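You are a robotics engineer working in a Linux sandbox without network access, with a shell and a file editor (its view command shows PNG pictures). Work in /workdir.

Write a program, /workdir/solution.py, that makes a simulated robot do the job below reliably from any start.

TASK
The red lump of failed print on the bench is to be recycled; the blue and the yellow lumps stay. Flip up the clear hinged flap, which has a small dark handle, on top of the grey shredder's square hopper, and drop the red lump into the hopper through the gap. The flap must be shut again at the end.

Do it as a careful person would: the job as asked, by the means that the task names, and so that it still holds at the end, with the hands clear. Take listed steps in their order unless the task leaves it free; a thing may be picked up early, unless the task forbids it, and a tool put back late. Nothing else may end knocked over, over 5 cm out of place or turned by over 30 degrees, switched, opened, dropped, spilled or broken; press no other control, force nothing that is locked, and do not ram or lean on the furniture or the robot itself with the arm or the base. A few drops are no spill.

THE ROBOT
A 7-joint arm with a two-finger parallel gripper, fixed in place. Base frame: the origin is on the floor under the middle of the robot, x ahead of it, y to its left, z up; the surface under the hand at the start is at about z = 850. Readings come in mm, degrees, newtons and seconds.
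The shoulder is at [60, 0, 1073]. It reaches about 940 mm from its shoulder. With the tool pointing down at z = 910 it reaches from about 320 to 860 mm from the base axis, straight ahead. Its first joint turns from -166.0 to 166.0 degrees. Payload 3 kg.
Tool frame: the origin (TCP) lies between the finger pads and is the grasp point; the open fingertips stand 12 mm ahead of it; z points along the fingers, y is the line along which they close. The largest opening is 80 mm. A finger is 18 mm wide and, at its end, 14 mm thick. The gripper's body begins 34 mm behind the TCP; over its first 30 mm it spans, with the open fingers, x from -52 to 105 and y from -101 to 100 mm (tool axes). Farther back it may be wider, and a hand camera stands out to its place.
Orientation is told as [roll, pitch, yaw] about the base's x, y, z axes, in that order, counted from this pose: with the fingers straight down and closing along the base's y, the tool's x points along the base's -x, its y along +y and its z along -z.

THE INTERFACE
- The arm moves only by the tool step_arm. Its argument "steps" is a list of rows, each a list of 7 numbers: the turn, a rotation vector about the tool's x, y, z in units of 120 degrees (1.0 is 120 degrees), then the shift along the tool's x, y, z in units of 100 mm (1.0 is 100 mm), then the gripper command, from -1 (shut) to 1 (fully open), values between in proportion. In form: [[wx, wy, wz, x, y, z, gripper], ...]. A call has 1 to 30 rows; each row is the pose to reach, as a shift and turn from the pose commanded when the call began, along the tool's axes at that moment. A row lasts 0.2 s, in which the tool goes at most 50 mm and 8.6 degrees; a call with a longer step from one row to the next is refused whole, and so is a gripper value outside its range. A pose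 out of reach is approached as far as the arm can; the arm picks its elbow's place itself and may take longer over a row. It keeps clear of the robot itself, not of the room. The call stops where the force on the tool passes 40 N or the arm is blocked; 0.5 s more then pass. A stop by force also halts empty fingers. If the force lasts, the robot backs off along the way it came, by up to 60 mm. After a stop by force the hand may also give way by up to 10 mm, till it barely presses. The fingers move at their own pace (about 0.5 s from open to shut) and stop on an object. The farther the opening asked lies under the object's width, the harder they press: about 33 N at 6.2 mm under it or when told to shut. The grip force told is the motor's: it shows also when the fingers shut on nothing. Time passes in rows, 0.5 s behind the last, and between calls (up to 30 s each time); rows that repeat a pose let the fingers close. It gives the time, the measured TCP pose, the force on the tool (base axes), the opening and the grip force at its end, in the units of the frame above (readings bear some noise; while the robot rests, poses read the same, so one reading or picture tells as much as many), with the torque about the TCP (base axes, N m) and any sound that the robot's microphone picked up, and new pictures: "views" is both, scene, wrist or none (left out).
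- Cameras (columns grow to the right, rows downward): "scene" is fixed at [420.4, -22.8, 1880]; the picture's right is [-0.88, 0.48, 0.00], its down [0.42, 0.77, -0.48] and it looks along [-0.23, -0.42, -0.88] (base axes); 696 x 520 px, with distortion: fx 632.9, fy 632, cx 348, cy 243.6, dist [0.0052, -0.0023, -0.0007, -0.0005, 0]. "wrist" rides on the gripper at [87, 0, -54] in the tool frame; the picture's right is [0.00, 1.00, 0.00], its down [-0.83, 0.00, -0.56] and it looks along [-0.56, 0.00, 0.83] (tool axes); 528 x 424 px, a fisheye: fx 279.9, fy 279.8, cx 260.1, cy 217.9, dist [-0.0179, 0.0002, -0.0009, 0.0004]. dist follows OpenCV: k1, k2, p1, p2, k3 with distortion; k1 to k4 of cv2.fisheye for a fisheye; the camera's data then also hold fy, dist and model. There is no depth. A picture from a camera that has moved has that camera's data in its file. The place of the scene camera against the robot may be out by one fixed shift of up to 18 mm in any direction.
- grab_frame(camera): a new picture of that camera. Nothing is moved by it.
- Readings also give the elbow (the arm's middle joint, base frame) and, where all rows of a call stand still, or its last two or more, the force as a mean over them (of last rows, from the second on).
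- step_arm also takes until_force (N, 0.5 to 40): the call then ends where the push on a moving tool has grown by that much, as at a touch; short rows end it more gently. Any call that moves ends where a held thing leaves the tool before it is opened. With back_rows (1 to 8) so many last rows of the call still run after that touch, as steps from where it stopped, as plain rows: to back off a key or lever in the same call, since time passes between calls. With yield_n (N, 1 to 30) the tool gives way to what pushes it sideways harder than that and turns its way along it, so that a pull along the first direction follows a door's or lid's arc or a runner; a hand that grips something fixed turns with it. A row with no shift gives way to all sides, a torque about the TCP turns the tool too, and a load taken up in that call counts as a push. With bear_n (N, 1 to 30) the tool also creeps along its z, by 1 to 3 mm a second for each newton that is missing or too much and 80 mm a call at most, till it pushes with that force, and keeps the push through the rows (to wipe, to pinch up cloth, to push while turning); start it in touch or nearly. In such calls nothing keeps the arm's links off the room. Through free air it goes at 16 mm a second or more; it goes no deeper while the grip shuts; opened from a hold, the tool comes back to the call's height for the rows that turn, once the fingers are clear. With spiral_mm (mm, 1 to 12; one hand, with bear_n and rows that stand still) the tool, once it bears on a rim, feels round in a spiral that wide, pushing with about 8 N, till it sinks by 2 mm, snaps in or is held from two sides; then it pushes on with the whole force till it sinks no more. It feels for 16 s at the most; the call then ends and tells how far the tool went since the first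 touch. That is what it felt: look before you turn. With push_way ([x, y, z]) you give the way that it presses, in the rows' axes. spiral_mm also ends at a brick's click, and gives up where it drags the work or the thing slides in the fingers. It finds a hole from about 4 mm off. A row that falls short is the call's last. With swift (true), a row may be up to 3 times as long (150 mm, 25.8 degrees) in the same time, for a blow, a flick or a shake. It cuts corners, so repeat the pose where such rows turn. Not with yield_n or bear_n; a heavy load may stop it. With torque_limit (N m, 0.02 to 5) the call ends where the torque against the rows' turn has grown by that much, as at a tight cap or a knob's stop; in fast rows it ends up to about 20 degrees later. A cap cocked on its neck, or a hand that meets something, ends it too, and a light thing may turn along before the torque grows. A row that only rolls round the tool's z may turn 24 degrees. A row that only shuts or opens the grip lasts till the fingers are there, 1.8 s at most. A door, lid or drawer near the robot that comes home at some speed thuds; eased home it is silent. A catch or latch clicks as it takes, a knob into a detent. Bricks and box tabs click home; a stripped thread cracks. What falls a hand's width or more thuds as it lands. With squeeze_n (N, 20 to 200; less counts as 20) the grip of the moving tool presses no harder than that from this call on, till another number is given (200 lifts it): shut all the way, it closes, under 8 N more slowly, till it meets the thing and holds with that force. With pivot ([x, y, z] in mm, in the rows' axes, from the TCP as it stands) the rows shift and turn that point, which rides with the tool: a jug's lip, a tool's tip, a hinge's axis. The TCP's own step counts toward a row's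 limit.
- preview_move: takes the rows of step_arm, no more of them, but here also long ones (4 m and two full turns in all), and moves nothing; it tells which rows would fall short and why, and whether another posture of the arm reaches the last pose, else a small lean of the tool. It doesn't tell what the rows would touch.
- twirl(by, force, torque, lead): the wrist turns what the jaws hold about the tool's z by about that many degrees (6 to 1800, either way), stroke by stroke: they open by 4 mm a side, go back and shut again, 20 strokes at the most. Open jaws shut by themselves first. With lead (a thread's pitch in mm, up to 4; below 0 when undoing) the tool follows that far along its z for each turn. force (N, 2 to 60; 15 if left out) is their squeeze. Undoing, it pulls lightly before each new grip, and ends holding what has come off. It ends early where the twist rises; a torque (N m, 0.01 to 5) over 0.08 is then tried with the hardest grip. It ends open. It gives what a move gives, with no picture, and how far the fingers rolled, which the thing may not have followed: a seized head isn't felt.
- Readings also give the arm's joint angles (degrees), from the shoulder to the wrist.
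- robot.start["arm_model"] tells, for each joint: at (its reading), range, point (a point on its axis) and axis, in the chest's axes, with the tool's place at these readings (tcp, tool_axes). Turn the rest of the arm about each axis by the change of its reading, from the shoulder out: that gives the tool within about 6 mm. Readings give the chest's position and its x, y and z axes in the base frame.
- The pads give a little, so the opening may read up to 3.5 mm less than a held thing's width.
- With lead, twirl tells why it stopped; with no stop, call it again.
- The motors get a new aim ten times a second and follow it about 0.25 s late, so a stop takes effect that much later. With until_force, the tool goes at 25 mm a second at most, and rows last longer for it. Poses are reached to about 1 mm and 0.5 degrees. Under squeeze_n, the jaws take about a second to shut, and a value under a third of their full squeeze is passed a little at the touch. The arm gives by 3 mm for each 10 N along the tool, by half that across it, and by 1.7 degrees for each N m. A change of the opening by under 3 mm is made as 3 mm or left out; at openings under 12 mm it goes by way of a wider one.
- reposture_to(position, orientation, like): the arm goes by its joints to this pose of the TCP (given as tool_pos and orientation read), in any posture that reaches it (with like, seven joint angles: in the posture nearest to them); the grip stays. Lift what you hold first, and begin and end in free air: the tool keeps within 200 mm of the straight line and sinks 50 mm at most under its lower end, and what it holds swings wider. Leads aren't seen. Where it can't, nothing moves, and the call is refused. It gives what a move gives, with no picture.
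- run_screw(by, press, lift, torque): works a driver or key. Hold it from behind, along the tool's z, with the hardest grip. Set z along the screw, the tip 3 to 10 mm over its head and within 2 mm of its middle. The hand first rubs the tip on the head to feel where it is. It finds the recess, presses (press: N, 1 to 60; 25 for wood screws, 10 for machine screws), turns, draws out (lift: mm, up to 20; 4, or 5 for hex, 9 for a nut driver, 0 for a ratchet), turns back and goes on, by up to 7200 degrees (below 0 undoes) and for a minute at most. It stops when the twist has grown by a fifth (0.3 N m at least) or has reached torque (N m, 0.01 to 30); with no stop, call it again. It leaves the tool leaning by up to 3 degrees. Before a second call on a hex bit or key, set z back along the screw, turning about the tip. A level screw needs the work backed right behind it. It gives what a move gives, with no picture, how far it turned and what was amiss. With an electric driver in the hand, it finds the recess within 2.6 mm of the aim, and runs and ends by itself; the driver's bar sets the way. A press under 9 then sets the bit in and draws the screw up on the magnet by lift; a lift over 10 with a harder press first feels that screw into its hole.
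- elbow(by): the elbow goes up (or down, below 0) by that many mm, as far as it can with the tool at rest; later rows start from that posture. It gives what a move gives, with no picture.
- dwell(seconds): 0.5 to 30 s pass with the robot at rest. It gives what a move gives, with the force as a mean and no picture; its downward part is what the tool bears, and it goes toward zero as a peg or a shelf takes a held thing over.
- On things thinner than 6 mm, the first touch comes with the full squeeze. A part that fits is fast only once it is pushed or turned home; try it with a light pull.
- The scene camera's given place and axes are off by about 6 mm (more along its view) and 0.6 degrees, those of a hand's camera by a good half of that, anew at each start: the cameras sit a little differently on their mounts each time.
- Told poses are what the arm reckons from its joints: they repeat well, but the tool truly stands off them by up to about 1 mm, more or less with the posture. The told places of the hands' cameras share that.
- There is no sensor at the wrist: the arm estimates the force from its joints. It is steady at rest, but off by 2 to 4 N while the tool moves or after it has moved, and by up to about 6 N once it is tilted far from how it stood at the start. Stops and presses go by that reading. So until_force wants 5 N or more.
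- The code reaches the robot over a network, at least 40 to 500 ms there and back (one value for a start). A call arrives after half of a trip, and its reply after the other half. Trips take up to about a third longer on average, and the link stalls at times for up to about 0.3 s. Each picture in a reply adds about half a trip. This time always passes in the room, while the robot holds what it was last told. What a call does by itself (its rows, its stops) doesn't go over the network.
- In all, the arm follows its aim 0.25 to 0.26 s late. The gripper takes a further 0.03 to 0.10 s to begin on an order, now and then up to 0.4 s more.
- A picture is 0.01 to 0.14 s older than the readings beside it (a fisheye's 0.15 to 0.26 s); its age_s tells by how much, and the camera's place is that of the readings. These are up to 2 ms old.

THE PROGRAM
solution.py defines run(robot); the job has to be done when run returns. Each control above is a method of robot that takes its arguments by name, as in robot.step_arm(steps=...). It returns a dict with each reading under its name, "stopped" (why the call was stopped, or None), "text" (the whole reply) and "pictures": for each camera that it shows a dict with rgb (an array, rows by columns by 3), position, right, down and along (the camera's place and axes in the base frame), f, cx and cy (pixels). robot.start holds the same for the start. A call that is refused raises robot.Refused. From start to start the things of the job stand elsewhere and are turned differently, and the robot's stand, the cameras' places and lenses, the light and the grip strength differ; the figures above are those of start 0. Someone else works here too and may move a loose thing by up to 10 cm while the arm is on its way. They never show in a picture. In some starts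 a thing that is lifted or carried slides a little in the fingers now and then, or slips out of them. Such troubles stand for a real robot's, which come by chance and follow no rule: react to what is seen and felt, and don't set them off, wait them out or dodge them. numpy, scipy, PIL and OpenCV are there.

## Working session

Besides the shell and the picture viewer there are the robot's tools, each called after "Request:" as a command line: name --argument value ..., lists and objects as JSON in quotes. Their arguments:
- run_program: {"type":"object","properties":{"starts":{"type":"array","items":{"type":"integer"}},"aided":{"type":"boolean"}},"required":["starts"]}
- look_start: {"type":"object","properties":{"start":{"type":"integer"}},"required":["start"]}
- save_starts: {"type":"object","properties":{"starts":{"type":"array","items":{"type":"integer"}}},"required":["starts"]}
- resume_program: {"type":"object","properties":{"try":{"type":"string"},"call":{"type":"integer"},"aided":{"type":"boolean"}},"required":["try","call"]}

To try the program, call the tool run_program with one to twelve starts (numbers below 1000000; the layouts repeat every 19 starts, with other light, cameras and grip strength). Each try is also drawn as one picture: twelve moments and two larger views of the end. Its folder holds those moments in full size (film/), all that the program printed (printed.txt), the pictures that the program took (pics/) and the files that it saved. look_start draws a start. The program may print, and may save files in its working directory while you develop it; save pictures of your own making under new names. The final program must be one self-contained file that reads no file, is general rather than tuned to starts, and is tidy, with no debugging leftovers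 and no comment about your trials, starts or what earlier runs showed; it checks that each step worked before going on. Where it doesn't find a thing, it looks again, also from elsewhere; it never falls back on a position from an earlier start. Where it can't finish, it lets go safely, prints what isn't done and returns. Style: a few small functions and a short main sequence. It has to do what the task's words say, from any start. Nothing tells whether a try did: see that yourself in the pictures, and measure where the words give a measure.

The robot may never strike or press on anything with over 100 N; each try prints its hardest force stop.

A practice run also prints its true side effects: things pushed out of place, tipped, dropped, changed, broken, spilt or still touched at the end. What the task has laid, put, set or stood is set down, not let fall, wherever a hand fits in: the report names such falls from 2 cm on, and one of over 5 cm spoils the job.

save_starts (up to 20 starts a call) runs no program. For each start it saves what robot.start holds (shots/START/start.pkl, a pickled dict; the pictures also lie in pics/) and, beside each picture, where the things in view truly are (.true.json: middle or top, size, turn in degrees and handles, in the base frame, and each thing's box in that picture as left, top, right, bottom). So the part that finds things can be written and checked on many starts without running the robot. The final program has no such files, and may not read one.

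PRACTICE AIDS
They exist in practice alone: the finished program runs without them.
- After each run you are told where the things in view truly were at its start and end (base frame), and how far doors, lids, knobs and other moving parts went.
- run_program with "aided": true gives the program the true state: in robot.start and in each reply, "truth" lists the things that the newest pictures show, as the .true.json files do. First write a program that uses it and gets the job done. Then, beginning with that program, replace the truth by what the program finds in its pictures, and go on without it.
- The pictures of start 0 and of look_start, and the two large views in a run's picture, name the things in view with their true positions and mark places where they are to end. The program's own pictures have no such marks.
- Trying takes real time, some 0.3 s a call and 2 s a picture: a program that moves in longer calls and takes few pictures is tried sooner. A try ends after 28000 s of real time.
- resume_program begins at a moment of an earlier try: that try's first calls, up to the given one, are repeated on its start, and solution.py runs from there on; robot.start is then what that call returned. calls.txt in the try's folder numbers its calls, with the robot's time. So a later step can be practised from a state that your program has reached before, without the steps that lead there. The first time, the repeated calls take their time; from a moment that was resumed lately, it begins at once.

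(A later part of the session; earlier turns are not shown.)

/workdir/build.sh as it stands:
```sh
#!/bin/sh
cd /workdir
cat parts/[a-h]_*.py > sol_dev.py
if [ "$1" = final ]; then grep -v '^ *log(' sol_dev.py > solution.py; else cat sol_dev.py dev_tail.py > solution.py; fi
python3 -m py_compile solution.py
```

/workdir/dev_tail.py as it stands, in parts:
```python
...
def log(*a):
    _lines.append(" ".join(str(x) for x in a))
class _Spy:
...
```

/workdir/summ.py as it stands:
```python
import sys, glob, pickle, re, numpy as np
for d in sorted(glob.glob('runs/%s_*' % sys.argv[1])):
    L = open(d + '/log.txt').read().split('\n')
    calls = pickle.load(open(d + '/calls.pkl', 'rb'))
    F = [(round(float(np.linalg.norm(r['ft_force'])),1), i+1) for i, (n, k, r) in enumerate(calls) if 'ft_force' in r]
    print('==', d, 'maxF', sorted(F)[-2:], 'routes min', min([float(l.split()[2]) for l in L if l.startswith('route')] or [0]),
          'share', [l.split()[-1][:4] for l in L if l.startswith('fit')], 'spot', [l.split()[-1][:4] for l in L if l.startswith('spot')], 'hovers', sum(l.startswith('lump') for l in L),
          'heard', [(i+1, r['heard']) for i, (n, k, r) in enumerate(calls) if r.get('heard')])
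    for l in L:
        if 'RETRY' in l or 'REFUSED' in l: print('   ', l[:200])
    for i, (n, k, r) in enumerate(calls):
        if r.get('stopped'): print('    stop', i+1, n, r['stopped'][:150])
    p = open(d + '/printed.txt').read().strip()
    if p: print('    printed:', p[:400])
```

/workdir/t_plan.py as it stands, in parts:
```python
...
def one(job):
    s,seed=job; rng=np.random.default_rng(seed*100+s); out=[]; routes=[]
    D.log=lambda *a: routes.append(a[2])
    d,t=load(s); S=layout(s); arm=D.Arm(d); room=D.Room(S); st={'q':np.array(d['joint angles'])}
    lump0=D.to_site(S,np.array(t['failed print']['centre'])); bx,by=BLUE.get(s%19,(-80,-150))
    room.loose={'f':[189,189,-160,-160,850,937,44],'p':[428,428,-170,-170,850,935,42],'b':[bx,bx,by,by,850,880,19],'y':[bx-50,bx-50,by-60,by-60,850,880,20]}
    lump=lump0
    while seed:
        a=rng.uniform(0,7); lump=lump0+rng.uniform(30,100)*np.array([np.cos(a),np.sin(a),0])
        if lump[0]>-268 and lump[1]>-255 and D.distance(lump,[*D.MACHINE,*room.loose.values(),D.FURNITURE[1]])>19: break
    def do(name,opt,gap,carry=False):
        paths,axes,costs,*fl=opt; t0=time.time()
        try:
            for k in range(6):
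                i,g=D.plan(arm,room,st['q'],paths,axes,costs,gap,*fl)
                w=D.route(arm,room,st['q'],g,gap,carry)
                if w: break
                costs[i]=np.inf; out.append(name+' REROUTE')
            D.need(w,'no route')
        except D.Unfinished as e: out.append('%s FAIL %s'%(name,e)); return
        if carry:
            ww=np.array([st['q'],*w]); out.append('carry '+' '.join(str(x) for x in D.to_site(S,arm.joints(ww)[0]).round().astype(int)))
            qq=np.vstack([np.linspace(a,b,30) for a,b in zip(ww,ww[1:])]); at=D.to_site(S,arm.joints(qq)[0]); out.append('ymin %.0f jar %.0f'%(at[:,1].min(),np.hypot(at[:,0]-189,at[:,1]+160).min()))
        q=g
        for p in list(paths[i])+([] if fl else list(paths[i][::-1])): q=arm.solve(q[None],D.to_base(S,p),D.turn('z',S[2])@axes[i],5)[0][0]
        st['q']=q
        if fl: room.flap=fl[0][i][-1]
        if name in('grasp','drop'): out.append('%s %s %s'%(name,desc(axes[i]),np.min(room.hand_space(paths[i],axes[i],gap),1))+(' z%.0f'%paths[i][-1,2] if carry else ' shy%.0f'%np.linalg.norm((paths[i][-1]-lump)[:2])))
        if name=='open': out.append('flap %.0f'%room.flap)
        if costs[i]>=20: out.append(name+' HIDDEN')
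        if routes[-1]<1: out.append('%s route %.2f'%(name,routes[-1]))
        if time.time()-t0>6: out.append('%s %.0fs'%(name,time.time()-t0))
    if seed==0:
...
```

```bash
cd /workdir && python3 - <<'E'
s=open('t_plan.py').read()
s=s.replace("D.log=lambda *a: routes.append(a[2])","D.log=lambda *a: routes.append(a)")
s=s.replace("        if routes[-1]<1: out.append('%s route %.2f'%(name,routes[-1]))\n","        if routes[-1][4]>900 or routes[-1][1]>60: out.append('%s route %s'%(name,routes[-1][1:]))\n")
open('t_plan.py','w').write(s)
s=open('summ.py').read()
s=s.replace("'routes min', min([float(l.split()[2]) for l in L if l.startswith('route')] or [0]),","'route max', max([float(l.split()[4]) for l in L if l.startswith('route')] or [0]), 't', calls[-1][2]['t'] if calls else 0,")
open('summ.py','w').write(s)
E
export OMP_NUM_THREADS=1; time python3 t_plan.py 0
```

```text
0 [-261. -163.] flap 85 | grasp [100.  -0.  -0.] [19. 29.] shy0 | carry [-261 -163  967] [-100 -163 1180] [   0 -119 1180] [   0  -39 1180] | ymin -163 jar 193 | drop [ -0.  -0. -10.] [13. 10.] z1072
1 [  43. -192.] flap 85 | grasp [140.  -0.  -0.] [19. 26.] shy0 | carry [  43 -192  967] [  43 -160 1180] [   0 -119 1180] [   0  -39 1180] | ymin -192 jar 146 | drop [ -0.  -0. -10.] [13. 10.] z1072
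2 [  92. -207.] flap 85 | grasp [ 90. -30.   0.] [19. 21.] shy0 | carry [  42 -207  954] [   0 -160 1180] [   0  -39 1180] | ymin -207 jar 154 | drop [ -0.  -0. -10.] [13. 10.] z1072
3 [ 282. -196.] flap 70 | grasp [70. 14. -5.] [19. 18.] shy0 | carry [ 306 -205  964] [ 100 -160 1180] [   0 -138 1175] [   0  -58 1175] | ymin -205 jar 3 | drop [ -0.  -0. -20.] [13.  6.] z1072
4 [ 283. -195.] flap 85 | grasp [-60.  17.  10.] [19. 16.] shy0 | carry [ 312 -178  961] [ 312 -160 1030] [   0  -39 1180] | ymin -178 jar 87 | drop [ -0.  -0. -10.] [13. 10.] z1072
5 [ -83. -104.] flap 61 | grasp [ -0.  -0. -32.] [11.  4.] shy0 | carry [ -83 -157  952] [   0 -160 1180] [   0  -58 1175] | ymin -160 jar 189 | drop [ -0.  -0. -20.] [13.  6.] z1072
6 [  79. -174.] flap 85 | grasp [120. -26. -14.] [19. 22.] shy0 | carry [  36 -199  954] [   0 -160 1180] [   0  -39 1180] | ymin -199 jar 158 | drop [ -0.  -0. -10.] [13. 10.] z1072
7 [  84. -173.] flap 79 | grasp [140.  -6.  -8.] [19. 14.] shy0 | carry [  73 -186  965] [  73 -160 1180] [   0 -128 1178] [   0  -48 1178] | ymin -186 jar 116 | drop [ -0.  -0. -15.] [13.  8.] z1072 | bench4 HIDDEN
8 [  50. -175.] flap 85 | grasp [130. -15. -13.] [19. 35.] shy0 | carry [  24 -197  961] [   0 -160 1180] [   0  -39 1180] | ymin -197 jar 169 | drop [ -0.  -0. -10.] [13. 10.] z1072
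9 [ -51. -243.] flap 85 | grasp [50. -8.  6.] [19. 49.] shy0 | carry [ -64 -232  965] [   0 -119 1180] [   0  -39 1180] | ymin -232 jar 193 | drop [ -0.  -0. -10.] [13. 10.] z1072
10 [ 116. -222.] flap 76 | grasp [-50. -15. -13.] [19. 20.] shy0 | carry [ 116 -222  967] [   0 -128 1178] [   0  -48 1178] | ymin -222 jar 93 | drop [ -0.  -0. -15.] [13.  8.] z1072
11 [  63. -154.] flap 85 | grasp [130. -23. -19.] [19. 28.] shy0 | carry [  25 -186  954] [   0 -160 1180] [   0  -39 1180] | ymin -186 jar 166 | drop [ -0.  -0. -10.] [13. 10.] z1072
12 [-255.  -86.] flap 61 | grasp [-30.  -7. -13.] [19. 21.] shy0 | carry [-267 -109  964] [-100 -220  964] [   0 -138 1175] [   0  -58 1175] | ymin -220 jar 190 | drop [ -0.  -0. -20.] [13.  6.] z1072
13 [  41. -253.] flap 85 | grasp [ 60. -17.  10.] [19. 41.] shy0 | carry [  11 -236  961] [   0 -119 1180] [   0  -39 1180] | ymin -236 jar 193 | drop [ -0.  -0. -10.] [13. 10.] z1072
14 [-145. -151.] flap 85 | grasp [ 10.   3. -15.] [19. 28.] shy0 | carry [-141 -176  964] [-100 -160 1180] [   0  -39 1180] | ymin -176 jar 224 | drop [ -0.  -0. -10.] [13. 10.] z1072
15 [  20. -102.] flap 85 | grasp [ -0.  -0. -15.] [11. 13.] shy0 | carry [  20 -128  964] [  20 -160 1030] [   0 -160 1180] [   0  -39 1180] | ymin -160 jar 169 | drop [ -0.  -0. -10.] [13. 10.] z1072
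16 [-210. -130.] flap 64 | grasp [-10.  -3. -20.] [19. 19.] shy0 | carry [-216 -164  961] [   0 -160 1180] [   0  -58 1175] | ymin -164 jar 189 | drop [ -0.  -0. -20.] [13.  6.] z1072
17 [ 172. -237.] flap 85 | grasp [170.  -5. -29.] [19. 17.] shy0 | carry [ 172 -237  967] [ 100 -160 1030] [   0 -160 1180] [   0  -48 1178] | ymin -237 jar 61 | drop [ -0.  -0. -15.] [13.  8.] z1072
18 [ 270. -187.] flap 79 | grasp [70. 23. -8.] [19. 15.] shy0 | carry [ 270 -187  967] [ 100 -160 1180] [   0 -128 1178] [   0  -48 1178] | ymin -187 jar 3 | drop [ -0.  -0. -15.] [13.  8.] z1072
real	1m26.922s
user	2m32.561s
sys	0m3.820s
```

```bash
cd /workdir && cp dev_tail.py dev_tail_plain.py && cat >> dev_tail.py <<'E'

# --- test harness: fake a slip by opening the fingers behind the program's back, and a stale first estimate
_spy_get = _Spy.__getattr__
def _faulty(self, name):
    inner = _spy_get(self, name)
    def call(**kw):
        r = inner(**kw)
        st = self.__dict__.setdefault("_st", {"n": 0, "done": False})
        if name == "reposture_to" and 24 < r["finger_gap"] < 40 and r["grasp_force"] > 10 and not st["done"]:
            st["n"] += 1
            if st["n"] >= 1 + int(abs(self.start["tool_pos"][0]) * 10) % 3:
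                st["done"] = True
                log("FAKE SLIP at", r["tool_pos"])
                _spy_get(self, "step_arm")(steps=[[0, 0, 0, 0, 0, 0, 0.3]] * 2)
                r = _spy_get(self, "step_arm")(steps=[[0, 0, 0, 0, 0, 0, -1]] * 2)
        return r
    return call
_Spy.__getattr__ = _faulty
_open_flap = open_flap
def open_flap(hand, room):
    _open_flap(hand, room)
    if room.lump is not None:
        a = hand.at[0]
        room.lump = room.lump + [90 * np.cos(a), -45 * abs(np.sin(a)), 0]
        log("FAKE STALE", room.lump)
E
./build.sh
```

```text
(no output)
```

Request:
run_program --starts '[20,21,25,27,33,35]' --aided true

```text
start 20: the program ran to its end; ended at 131 s after 82 calls; force stops 0; side effects: none; picture: runs/024_start20/film.png
truly, at the start (base frame, mm): failed print middle [308.0, 257.0, 863.0], turned -35.0 degrees; shredder hopper top [500.0, 300.0, 1015.0], turned -90.0 degrees; shredder lid middle [496.0, 300.0, 1101.0], turned to -0.0 degrees (shut 0.0, open 100.0); front shredder rotor middle [474.0, 300.0, 995.0], turned to 0.0 degrees (shut 0.0, open 360.0)
truly, at the end (base frame, mm): failed print middle [500.0, 283.0, 1024.0], turned 143.0 degrees; shredder lid middle [496.0, 300.0, 1101.0], turned to -0.0 degrees (shut 0.0, open 100.0); plastic shredder power switch middle [415.0, 422.0, 975.0], turned to 7.0 degrees (shut -7.0, open 7.0); rear shredder rotor middle [526.0, 300.0, 995.0], turned to 0.0 degrees (shut 0.0, open 360.0); plastic shredder run button middle [417.0, 472.0, 980.0], slid to -0.0 (shut 0.0, open 3.0); flake cup middle [500.0, 300.0, 891.0], turned -90.0 degrees; failed print middle [350.0, 385.0, 863.0], turned 50.0 degrees
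truly, parts that move: shredder lid turns from 0 (shut) to 100 (open) degrees: -0 at the start, -0 to 84.2 on the way, -0 at the end; front shredder rotor turns from 0 (shut) to 360 (open) degrees: 0 at the start, 0 to 0.1 on the way, 0.1 at the end; rear shredder rotor turns from 0 (shut) to 360 (open) degrees: 0 at the start, 0 to 0 on the way, 0 at the end; plastic shredder power switch turns from -7 (shut) to 7 (open) degrees: 7 at the start, 7 to 7 on the way, 7 at the end; plastic shredder run button slides from 0 (shut) to 3 (open) mm: -0 at the start, -0 to -0 on the way, -0 at the end

start 21: the program ran to its end; ended at 298 s after 214 calls; force stops 0; side effects: none; picture: runs/024_start21/film.png
truly, at the start (base frame, mm): failed print middle [243.0, 208.0, 863.0], turned 106.0 degrees; shredder hopper top [450.0, 300.0, 1015.0], turned -90.0 degrees; shredder lid middle [446.0, 300.0, 1101.0], turned to -0.0 degrees (shut 0.0, open 100.0); front shredder rotor middle [424.0, 300.0, 995.0], turned to 0.0 degrees (shut 0.0, open 360.0); rear shredder rotor middle [476.0, 300.0, 995.0], turned to 0.0 degrees (shut 0.0, open 360.0)
truly, at the end (base frame, mm): failed print middle [419.0, 352.0, 870.0], turned -90.0 degrees; shredder lid middle [446.0, 300.0, 1101.0], turned to -0.0 degrees (shut 0.0, open 100.0); plastic shredder power switch middle [365.0, 422.0, 975.0], turned to 7.0 degrees (shut -7.0, open 7.0); rear shredder rotor middle [476.0, 300.0, 995.0], turned to 0.0 degrees (shut 0.0, open 360.0); plastic shredder run button middle [367.0, 472.0, 980.0], slid to -0.0 (shut 0.0, open 3.0); failed print middle [300.0, 308.0, 863.0], turned 50.0 degrees; flake cup middle [455.0, 297.0, 891.0], turned -91.0 degrees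; failed print middle [240.0, 358.0, 863.0], turned 100.0 degrees
truly, parts that move: shredder lid turns from 0 (shut) to 100 (open) degrees: -0 at the start, -0 to 85 on the way, -0 at the end; front shredder rotor turns from 0 (shut) to 360 (open) degrees: 0 at the start, 0 to 0 on the way, 0 at the end; rear shredder rotor turns from 0 (shut) to 360 (open) degrees: 0 at the start, 0 to 0 on the way, 0 at the end; plastic shredder power switch turns from -7 (shut) to 7 (open) degrees: 7 at the start, 7 to 7 on the way, 7 at the end; plastic shredder run button slides from 0 (shut) to 3 (open) mm: -0 at the start, -0 to -0 on the way, -0 at the end; filament extruder heater switch turns from -7 (shut) to 7 (open) degrees: -7 at the start, -7 to -7 on the way, -7 at the end
Not done: dropping the red lump into the hopper (the red lump is nowhere on the bench).

start 25: the program ran to its end; ended at 321 s after 190 calls; force stops 0; side effects: none; picture: runs/024_start25/film.png
truly, at the start (base frame, mm): failed print middle [276.0, 221.0, 863.0], turned -24.0 degrees; shredder hopper top [450.0, 300.0, 1015.0], turned -90.0 degrees
truly, at the end (base frame, mm): failed print middle [476.0, 363.0, 869.0], turned -95.0 degrees; shredder hopper top [450.0, 300.0, 1015.0], turned -90.0 degrees; shredder lid middle [446.0, 300.0, 1101.0], turned to -0.0 degrees (shut 0.0, open 100.0); front shredder rotor middle [424.0, 300.0, 995.0], turned to 0.0 degrees (shut 0.0, open 360.0); plastic shredder power switch middle [365.0, 422.0, 975.0], turned to 7.0 degrees (shut -7.0, open 7.0); rear shredder rotor middle [476.0, 300.0, 995.0], turned to 0.0 degrees (shut 0.0, open 360.0); plastic shredder run button middle [367.0, 472.0, 980.0], slid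 to -0.0 (shut 0.0, open 3.0); flake cup middle [450.0, 300.0, 891.0], turned -90.0 degrees; failed print middle [300.0, 382.0, 863.0], turned 50.0 degrees
truly, parts that move: shredder lid turns from 0 (shut) to 100 (open) degrees: -0 at the start, -0 to 84.8 on the way, -0 at the end; front shredder rotor turns from 0 (shut) to 360 (open) degrees: 0 at the start, 0 to 0 on the way, 0 at the end; plastic shredder power switch turns from -7 (shut) to 7 (open) degrees: 7 at the start, 7 to 7 on the way, 7 at the end; plastic shredder run button slides from 0 (shut) to 3 (open) mm: -0 at the start, -0 to -0 on the way, -0 at the end; rear shredder rotor turns from 0 (shut) to 360 (open) degrees: 0 at the start, 0 to 0 on the way, 0 at the end; filament extruder heater switch turns from -7 (shut) to 7 (open) degrees: -7 at the start, -7 to -7 on the way, -7 at the end; filament extruder auger switch turns from -7 (shut) to 7 (open) degrees: -7 at the start, -7 to -7 on the way, -7 at the end
Not done: dropping the red lump into the hopper (the red lump is nowhere on the bench).

start 27: the program ran to its end; ended at 270 s after 205 calls; force stops 0; side effects: none; picture: runs/024_start27/film.png
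truly, at the start (base frame, mm): failed print middle [275.0, 250.0, 863.0], turned 82.0 degrees; shredder hopper top [450.0, 300.0, 1015.0], turned -90.0 degrees; shredder lid middle [446.0, 300.0, 1101.0], turned to -0.0 degrees (shut 0.0, open 100.0); front shredder rotor middle [424.0, 300.0, 995.0], turned to 0.0 degrees (shut 0.0, open 360.0); rear shredder rotor middle [476.0, 300.0, 995.0], turned to 0.0 degrees (shut 0.0, open 360.0); plastic shredder power switch middle [365.0, 422.0, 975.0], turned to 7.0 degrees (shut -7.0, open 7.0); plastic shredder run button middle [367.0, 472.0, 980.0], slid to -0.0 (shut 0.0, open 3.0)
truly, at the end (base frame, mm): failed print middle [390.0, 282.0, 870.0], turned 1.0 degrees; shredder hopper top [450.0, 300.0, 1015.0], turned -90.0 degrees; shredder lid middle [446.0, 300.0, 1101.0], turned to -0.0 degrees (shut 0.0, open 100.0); front shredder rotor middle [424.0, 300.0, 995.0], turned to 0.0 degrees (shut 0.0, open 360.0); plastic shredder power switch middle [365.0, 422.0, 975.0], turned to 7.0 degrees (shut -7.0, open 7.0); rear shredder rotor middle [476.0, 300.0, 995.0], turned to 0.0 degrees (shut 0.0, open 360.0); plastic shredder run button middle [367.0, 472.0, 980.0], slid to -0.0 (shut 0.0, open 3.0); flake cup middle [450.0, 300.0, 891.0], turned -90.0 degrees; failed print middle [300.0, 382.0, 863.0], turned 50.0 degrees
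truly, parts that move: shredder lid turns from 0 (shut) to 100 (open) degrees: -0 at the start, -0 to 85.2 on the way, -0 at the end; front shredder rotor turns from 0 (shut) to 360 (open) degrees: 0 at the start, 0 to 0 on the way, 0 at the end; rear shredder rotor turns from 0 (shut) to 360 (open) degrees: 0 at the start, 0 to 0 on the way, 0 at the end; plastic shredder power switch turns from -7 (shut) to 7 (open) degrees: 7 at the start, 7 to 7 on the way, 7 at the end; plastic shredder run button slides from 0 (shut) to 3 (open) mm: -0 at the start, -0 to -0 on the way, -0 at the end; filament extruder heater switch turns from -7 (shut) to 7 (open) degrees: -7 at the start, -7 to -7 on the way, -7 at the end; filament extruder auger switch turns from -7 (shut) to 7 (open) degrees: -7 at the start, -7 to -7 on the way, -7 at the end
Not done: dropping the red lump into the hopper (the red lump is nowhere on the bench).

start 33: the program ran to its end; ended at 146 s after 79 calls; force stops 1, the hardest at 40 N; side effects: none; picture: runs/024_start33/film.png
truly, at the start (base frame, mm): failed print middle [299.0, 395.0, 863.0], turned -22.0 degrees; shredder lid middle [446.0, 250.0, 1101.0], turned to -0.0 degrees (shut 0.0, open 100.0); front shredder rotor middle [424.0, 250.0, 995.0], turned to 0.0 degrees (shut 0.0, open 360.0); rear shredder rotor middle [476.0, 250.0, 995.0], turned to 0.0 degrees (shut 0.0, open 360.0); plastic shredder power switch middle [365.0, 372.0, 975.0], turned to 7.0 degrees (shut -7.0, open 7.0)
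truly, at the end (base frame, mm): failed print middle [450.0, 232.0, 1024.0], turned -39.0 degrees; shredder lid middle [446.0, 250.0, 1101.0], turned to -0.0 degrees (shut 0.0, open 100.0); plastic shredder power switch middle [365.0, 372.0, 975.0], turned to 7.0 degrees (shut -7.0, open 7.0); rear shredder rotor middle [476.0, 250.0, 995.0], turned to 0.0 degrees (shut 0.0, open 360.0); plastic shredder run button middle [367.0, 422.0, 980.0], slid to -0.0 (shut 0.0, open 3.0); failed print middle [300.0, 299.0, 863.0], turned 50.0 degrees; flake cup middle [450.0, 250.0, 891.0], turned -90.0 degrees; failed print middle [240.0, 349.0, 863.0], turned 100.0 degrees
truly, parts that move: shredder lid turns from 0 (shut) to 100 (open) degrees: -0 at the start, -0 to 85.1 on the way, -0 at the end; front shredder rotor turns from 0 (shut) to 360 (open) degrees: 0 at the start, 0 to 0 on the way, 0 at the end; rear shredder rotor turns from 0 (shut) to 360 (open) degrees: 0 at the start, 0 to 0 on the way, 0 at the end; plastic shredder power switch turns from -7 (shut) to 7 (open) degrees: 7 at the start, 7 to 7 on the way, 7 at the end; plastic shredder run button slides from 0 (shut) to 3 (open) mm: -0 at the start, -0 to -0 on the way, -0 at the end

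start 35: the program ran to its end; ended at 144 s after 86 calls; force stops 0; side effects: none; picture: runs/024_start35/film.png
truly, at the start (base frame, mm): failed print middle [570.0, 460.0, 863.0], turned -11.0 degrees; shredder hopper top [700.0, 250.0, 1015.0], turned -90.0 degrees; shredder lid middle [696.0, 250.0, 1101.0], turned to -0.0 degrees (shut 0.0, open 100.0)
truly, at the end (base frame, mm): failed print middle [704.0, 260.0, 1027.0], turned 153.0 degrees; shredder hopper top [700.0, 250.0, 1015.0], turned -90.0 degrees; shredder lid middle [696.0, 250.0, 1101.0], turned to -0.0 degrees (shut 0.0, open 100.0); front shredder rotor middle [674.0, 250.0, 995.0], turned to -0.0 degrees (shut 0.0, open 360.0); plastic shredder power switch middle [615.0, 372.0, 975.0], turned to 7.0 degrees (shut -7.0, open 7.0); rear shredder rotor middle [726.0, 250.0, 995.0], turned to 0.0 degrees (shut 0.0, open 360.0); plastic shredder run button middle [617.0, 422.0, 980.0], slid to -0.0 (shut 0.0, open 3.0); flake cup middle [700.0, 250.0, 891.0], turned -90.0 degrees; failed print middle [550.0, 337.0, 863.0], turned 50.0 degrees
truly, parts that move: shredder lid turns from 0 (shut) to 100 (open) degrees: -0 at the start, -0 to 64.2 on the way, -0 at the end; front shredder rotor turns from 0 (shut) to 360 (open) degrees: 0 at the start, 0 to 0 on the way, -0 at the end; rear shredder rotor turns from 0 (shut) to 360 (open) degrees: 0 at the start, 0 to 0 on the way, 0 at the end; plastic shredder power switch turns from -7 (shut) to 7 (open) degrees: 7 at the start, 7 to 7 on the way, 7 at the end; plastic shredder run button slides from 0 (shut) to 3 (open) mm: -0 at the start, -0 to -0 on the way, -0 at the end
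```

```bash
cd /workdir && for s in 20 21 25 27 33 35; do echo == $s; grep -B4 -A3 "FAKE SLIP" runs/024_start$s/log.txt | cut -c1-170; grep -E "^lump|RETRY|STALE|^fit" runs/024_start$s/log.txt | cut -c1-110; done; python3 summ.py 024 | grep -v RETRY
```

```text
== 20
   40 step 62.9 [307.6, 256.5, 867.2] F [-0.2, 0.1, 1.3] gap 29.2 39.0  [84.2] 
   41 step 64.5 [307.3, 256.5, 967.4] F [1.9, 0.4, -1.6] gap 29.2 39.6  [84.2] 
route 30 51 3 137
   42 repo 67.2 [339.9, 299.6, 1180.7] F [-1.2, -0.6, -0.2] gap 29.2 39.2  [84.2] 
FAKE SLIP at [339.9, 299.6, 1180.7]
   43 step 68.4 [339.7, 299.9, 1180.8] F [-0.6, 1.0, 0.5] gap 52.2 0.1  [84.2] ['heard: thud']
   44 step 69.8 [339.7, 299.9, 1180.8] F [-0.6, 1.0, 0.5] gap 0.0 26.8  [84.2] 
RETRY dropping the red lump into the hopper the lump slipped out of the fingers
fit [500.1 299.4 269.7] [ 1.2  0.1  2.3 -0.1 -0.1 -0.1] 0.956140350877193
FAKE STALE [ 122.2 -213.2  859. ]
lump [ 122.2 -213.2  859. ] None axes [0.9 0.2 0.5] [ 0.5  0.1 -0.9] [19. 18.] {'blue': array([ -84.5, -150.2]
lump [  43.7 -192.5  859. ] [  43.5 -192.   859. ] axes [-0.5 -0.9  0. ] [ 0.  0. -1.] [19.  28.7] {'blue': ar
RETRY dropping the red lump into the hopper the lump slipped out of the fingers
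lump [  43.5 -192.   859. ] [  36.6 -105.5  859. ] axes [-0.5 -0.9  0. ] [ 0.  0. -1.] [19.  28.6] {'blue': ar
lump [  36.6 -105.5  859. ] [  33.7 -105.9  859. ] axes [-0.  -1.  -0.3] [ 0.   0.3 -1. ] [14.5  9.6] {'blue':
== 21
   44 step 71.3 [241.8, 258.8, 953.6] F [-0.6, -2.4, 0.9] gap 29.9 23.2  [85.0] 
route 27 184 3 294
   45 repo 75.3 [290.3, 298.3, 1056.5] F [-0.2, -1.4, 1.4] gap 29.9 22.7  [85.0] 
   46 repo 77.0 [330.7, 300.2, 1180.6] F [1.2, -0.9, 1.0] gap 29.9 22.6  [85.0] 
FAKE SLIP at [330.7, 300.2, 1180.6]
   47 step 78.2 [330.9, 299.9, 1180.3] F [1.5, -1.0, 1.3] gap 51.9 0.0  [85.0] ['heard: thud']
   48 step 80.0 [330.9, 300.0, 1180.3] F [1.4, -0.9, 1.3] gap 0.0 18.9  [85.0] 
RETRY dropping the red lump into the hopper the lump slipped out of the fingers
fit [449.7 300.2 270.1] [  1.8   0.3 -10.1  -0.4  -0.3  -0.2] 0.9385964912280702
FAKE STALE [ 172.5 -225.3  859. ]
lump [ 172.5 -225.3  859. ] None axes [0.6 0.3 0.8] [ 0.7  0.4 -0.6] [-6.5  6.7] {'blue': array([  -8.4, -150.
lump [  91.4 -207.6  859. ] [  91.3 -207.2  859. ] axes [ 0.9 -0.   0.5] [ 0.5 -0.  -0.9] [19.  20.8] {'blue':
RETRY dropping the red lump into the hopper the lump slipped out of the fingers
lump [  91.3 -207.2  859. ] None axes [ 0.9 -0.   0.5] [ 0.5 -0.  -0.9] [19.  20.9] {'blue': array([  -8.9, -1
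RETRY dropping the red lump into the hopper the red lump is nowhere on the bench
RETRY dropping the red lump into the hopper the red lump is nowhere on the bench
RETRY dropping the red lump into the hopper the red lump is nowhere on the bench
RETRY dropping the red lump into the hopper the red lump is nowhere on the bench
RETRY dropping the red lump into the hopper the red lump is nowhere on the bench
RETRY dropping the red lump into the hopper the red lump is nowhere on the bench
== 25
   44 step 81.2 [250.1, 264.1, 953.5] F [2.5, -1.8, 2.2] gap 33.1 37.6  [84.8] 
route 30 120 3 242
   45 repo 84.5 [270.5, 288.1, 1023.6] F [0.4, -2.5, 0.9] gap 33.1 37.6  [84.8] 
   46 repo 86.3 [284.7, 300.5, 1099.7] F [0.7, -0.7, 1.4] gap 33.1 37.5  [84.8] 
FAKE SLIP at [284.7, 300.5, 1099.7]
   47 step 87.8 [284.6, 300.5, 1099.4] F [0.8, -0.6, 1.6] gap 52.0 0.0  [84.8] ['heard: thud']
   48 step 89.5 [284.6, 300.5, 1099.4] F [0.7, -0.6, 1.5] gap 0.0 29.6  [84.8] 
RETRY dropping the red lump into the hopper the lump slipped out of the fingers
fit [450.3 299.3 270.1] [-1.1  3.  -1.8  0.   0.   0. ] 0.9649122807017544
FAKE STALE [ 168.1 -177.1  859. ]
RETRY dropping the red lump into the hopper the hand has no room or no reach there
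lump [  77.7 -175.1  859. ] [  77.9 -173.9  859. ] axes [0.8 0.4 0.5] [ 0.4  0.3 -0.9] [19.  20.7] {'blue': ar
RETRY dropping the red lump into the hopper the lump slipped out of the fingers
lump [  77.9 -173.9  859. ] None axes [0.8 0.4 0.5] [ 0.4  0.3 -0.9] [19.  21.7] {'blue': array([ -81.9, -151.
RETRY dropping the red lump into the hopper the red lump is nowhere on the bench
RETRY dropping the red lump into the hopper the red lump is nowhere on the bench
RETRY dropping the red lump into the hopper the red lump is nowhere on the bench
RETRY dropping the red lump into the hopper the red lump is nowhere on the bench
RETRY dropping the red lump into the hopper the red lump is nowhere on the bench
== 27
   34 step 53.8 [275.3, 250.2, 866.7] F [-0.6, 1.5, 1.8] gap 33.3 21.8  [85.2] 
   35 step 55.3 [258.7, 279.9, 961.0] F [-1.4, 1.3, 1.5] gap 33.3 21.4  [85.2] 
route 28 129 3 270
   36 repo 58.3 [277.8, 298.3, 1030.4] F [-1.8, 1.9, 0.9] gap 33.3 22.4  [85.2] 
FAKE SLIP at [277.8, 298.3, 1030.4]
   37 step 59.5 [277.9, 298.1, 1030.2] F [-2.0, 1.8, 1.2] gap 52.4 0.1  [85.2] ['heard: thud']
   38 step 60.8 [277.9, 298.1, 1030.2] F [-2.1, 1.9, 1.3] gap 0.0 15.7  [85.2] 
RETRY dropping the red lump into the hopper the lump slipped out of the fingers
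fit [451.2 299.7 269.9] [ 2.3  2.9  3.6 -0.2 -0.  -0. ] 0.9342105263157895
FAKE STALE [ 101.3 -211.8  859. ]
lump [ 101.3 -211.8  859. ] [  49.9 -175.2  859. ] axes [ 0.9 -0.   0.5] [ 0.5 -0.  -0.9] [19.  19.8] {'blue':
lump [  49.9 -175.2  859. ] [  49.4 -175.5  859. ] axes [0.8 0.5 0.3] [ 0.3  0.2 -0.9] [19.  27.2] {'blue': ar
RETRY dropping the red lump into the hopper the lump slipped out of the fingers
lump [  49.4 -175.5  859. ] None axes [0.7 0.6 0.3] [ 0.3  0.2 -0.9] [19. 35.] {'blue': array([ -81.5, -149.6]
RETRY dropping the red lump into the hopper the red lump is nowhere on the bench
RETRY dropping the red lump into the hopper the red lump is nowhere on the bench
RETRY dropping the red lump into the hopper the red lump is nowhere on the bench
RETRY dropping the red lump into the hopper the red lump is nowhere on the bench
RETRY dropping the red lump into the hopper the red lump is nowhere on the bench
RETRY dropping the red lump into the hopper the red lump is nowhere on the bench
== 33
   36 step 67.2 [298.1, 395.0, 866.8] F [-2.3, 0.1, 1.0] gap 31.6 26.9  [85.1] 
   37 step 68.9 [280.3, 398.1, 965.9] F [-1.7, 0.2, 0.4] gap 31.6 26.4  [85.1] 
route 44 167 4 176
   38 repo 71.7 [280.1, 398.4, 1030.1] F [-0.1, -0.5, 0.3] gap 31.6 26.8  [85.1] 
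FAKE SLIP at [280.1, 398.4, 1030.1]
   39 step 73.2 [280.3, 398.4, 1029.8] F [0.0, -0.6, 0.5] gap 51.6 0.0  [85.1] ['heard: thud']
   40 step 74.9 [280.3, 398.4, 1029.8] F [0.0, -0.5, 0.4] gap 0.0 19.6  [85.1] 
RETRY dropping the red lump into the hopper the lump slipped out of the fingers
fit [450.3 250.2 270.1] [ 0.6 -4.8  0.6  0.2 -0.3 -0.2] 0.9692982456140351
FAKE STALE [ -54.7 -151.6  859. ]
lump [ -54.7 -151.6  859. ] [-145.7 -151.8  859. ] axes [-0.2 -1.  -0.2] [ 0.   0.2 -1. ] [ 3.7 19.4] {'blue':
lump [-145.7 -151.8  859. ] [-146.4 -151.2  859. ] axes [-0.2 -1.  -0.2] [ 0.   0.2 -1. ] [16.7 21.5] {'blue':
RETRY dropping the red lump into the hopper the lump slipped out of the fingers
lump [-146.4 -151.2  859. ] [-155.1 -169.8  859. ] axes [-0.2 -1.  -0.2] [ 0.   0.2 -1. ] [17.1 20.9] {'blue':
lump [-155.1 -169.8  859. ] [-154.9 -170.2  859. ] axes [ 0.2 -1.  -0.2] [-0.   0.2 -1. ] [15.8 19.6] {'blue':
== 35
   36 step 62.9 [570.9, 460.9, 866.6] F [-0.8, 0.6, 1.5] gap 29.3 34.5  [64.2] 
   37 step 64.5 [536.5, 466.7, 960.5] F [-0.3, 0.1, 1.4] gap 29.3 33.9  [64.2] 
route 47 190 3 177
   38 repo 68.0 [563.0, 250.0, 1175.2] F [-1.1, -0.9, 1.2] gap 29.3 33.7  [64.2] 
FAKE SLIP at [563.0, 250.0, 1175.2]
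   39 step 69.2 [563.0, 250.4, 1175.3] F [-0.8, -0.5, 1.5] gap 52.1 0.1  [64.2] ['heard: thud']
   40 step 70.7 [563.0, 250.4, 1175.2] F [-0.9, -0.6, 1.3] gap 0.0 23.0  [64.2] 
RETRY dropping the red lump into the hopper the lump slipped out of the fingers
fit [700.6 249.2 269.6] [ 0.1 -1.4  2.4 -0.  -0.2 -0.2] 0.9692982456140351
FAKE STALE [-231.4 -173.3  859. ]
lump [-231.4 -173.3  859. ] [-210.4 -131.6  859. ] axes [0.9 0.3 0.2] [ 0.2  0.1 -1. ] [19.  37.8] {'blue': ar
lump [-210.4 -131.6  859. ] [-210.  -132.7  859. ] axes [-0.2 -0.9 -0.3] [ 0.1  0.3 -0.9] [19.  20.5] {'blue':
RETRY dropping the red lump into the hopper the lump slipped out of the fingers
lump [-210.  -132.7  859. ] [  -2.3 -145.   859. ] axes [-0.2 -0.9 -0.3] [ 0.1  0.3 -0.9] [19.  21.3] {'blue':
lump [  -2.3 -145.   859. ] [   1.3 -142.6  859. ] axes [ 0.3 -0.9 -0.2] [-0.1  0.2 -1. ] [17.7 22.1] {'blue':
lump [   1.3 -142.6  859. ] [   1.5 -142.3  859. ] axes [ 0.3 -0.9 -0.2] [-0.1  0.2 -1. ] [19.  19.7] {'blue':
== runs/024_start20 maxF [(6.4, 75), (8.4, 20)] route max 192.0 t 130.6 share ['0.95'] spot ['0.75'] hovers 4 heard [(43, 'thud'), (76, 'click')]
== runs/024_start21 maxF [(5.3, 208), (6.5, 207)] route max 294.0 t 297.7 share ['0.93'] spot ['0.86'] hovers 3 heard [(47, 'thud'), (208, 'click')]
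    printed: Not done: dropping the red lump into the hopper (the red lump is nowhere on the bench).
== runs/024_start25 maxF [(7.4, 19), (9.7, 183)] route max 242.0 t 320.8 share ['0.96'] spot ['0.77'] hovers 2 heard [(47, 'thud'), (184, 'click')]
    printed: Not done: dropping the red lump into the hopper (the red lump is nowhere on the bench).
== runs/024_start27 maxF [(6.3, 198), (7.4, 20)] route max 270.0 t 269.7 share ['0.93'] spot ['0.81'] hovers 3 heard [(37, 'thud'), (199, 'click')]
    printed: Not done: dropping the red lump into the hopper (the red lump is nowhere on the bench).
== runs/024_start33 maxF [(9.9, 71), (11.7, 72)] route max 268.0 t 145.8 share ['0.96'] spot ['0.84'] hovers 4 heard [(39, 'thud'), (73, 'click')]
    stop 73 step_arm stopped in row 1: the force on the tool passed its limit at 40 N (the readings are from after the stop); the commanded pose is now the measured one
== runs/024_start35 maxF [(12.0, 78), (13.7, 79)] route max 182.0 t 143.8 share ['0.96'] spot ['0.85'] hovers 5 heard [(39, 'thud'), (80, 'click')]
```

View /workdir/runs/024_start27/film.png

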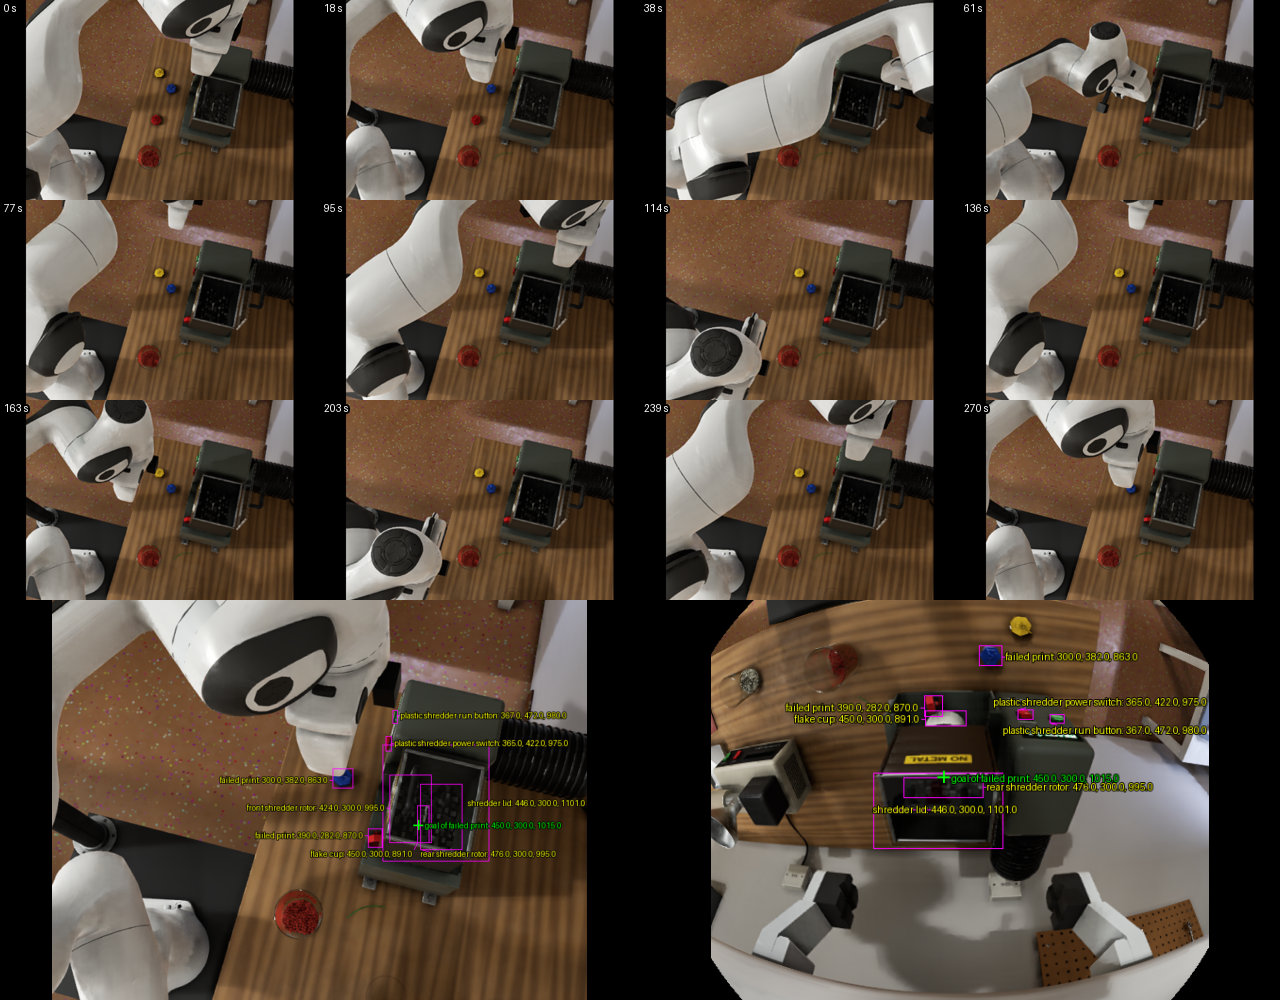

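```bash
cd /workdir && cp dev_tail.py dev_tail_fault.py && cp dev_tail_plain.py dev_tail.py && ./build.sh && python3 -c "
for s in range(1330,1349): print(s, s%19, end='; ')"
```

```text
1330 0; 1331 1; 1332 2; 1333 3; 1334 4; 1335 5; 1336 6; 1337 7; 1338 8; 1339 9; 1340 10; 1341 11; 1342 12; 1343 13; 1344 14; 1345 15; 1346 16; 1347 17; 1348 18; 
```

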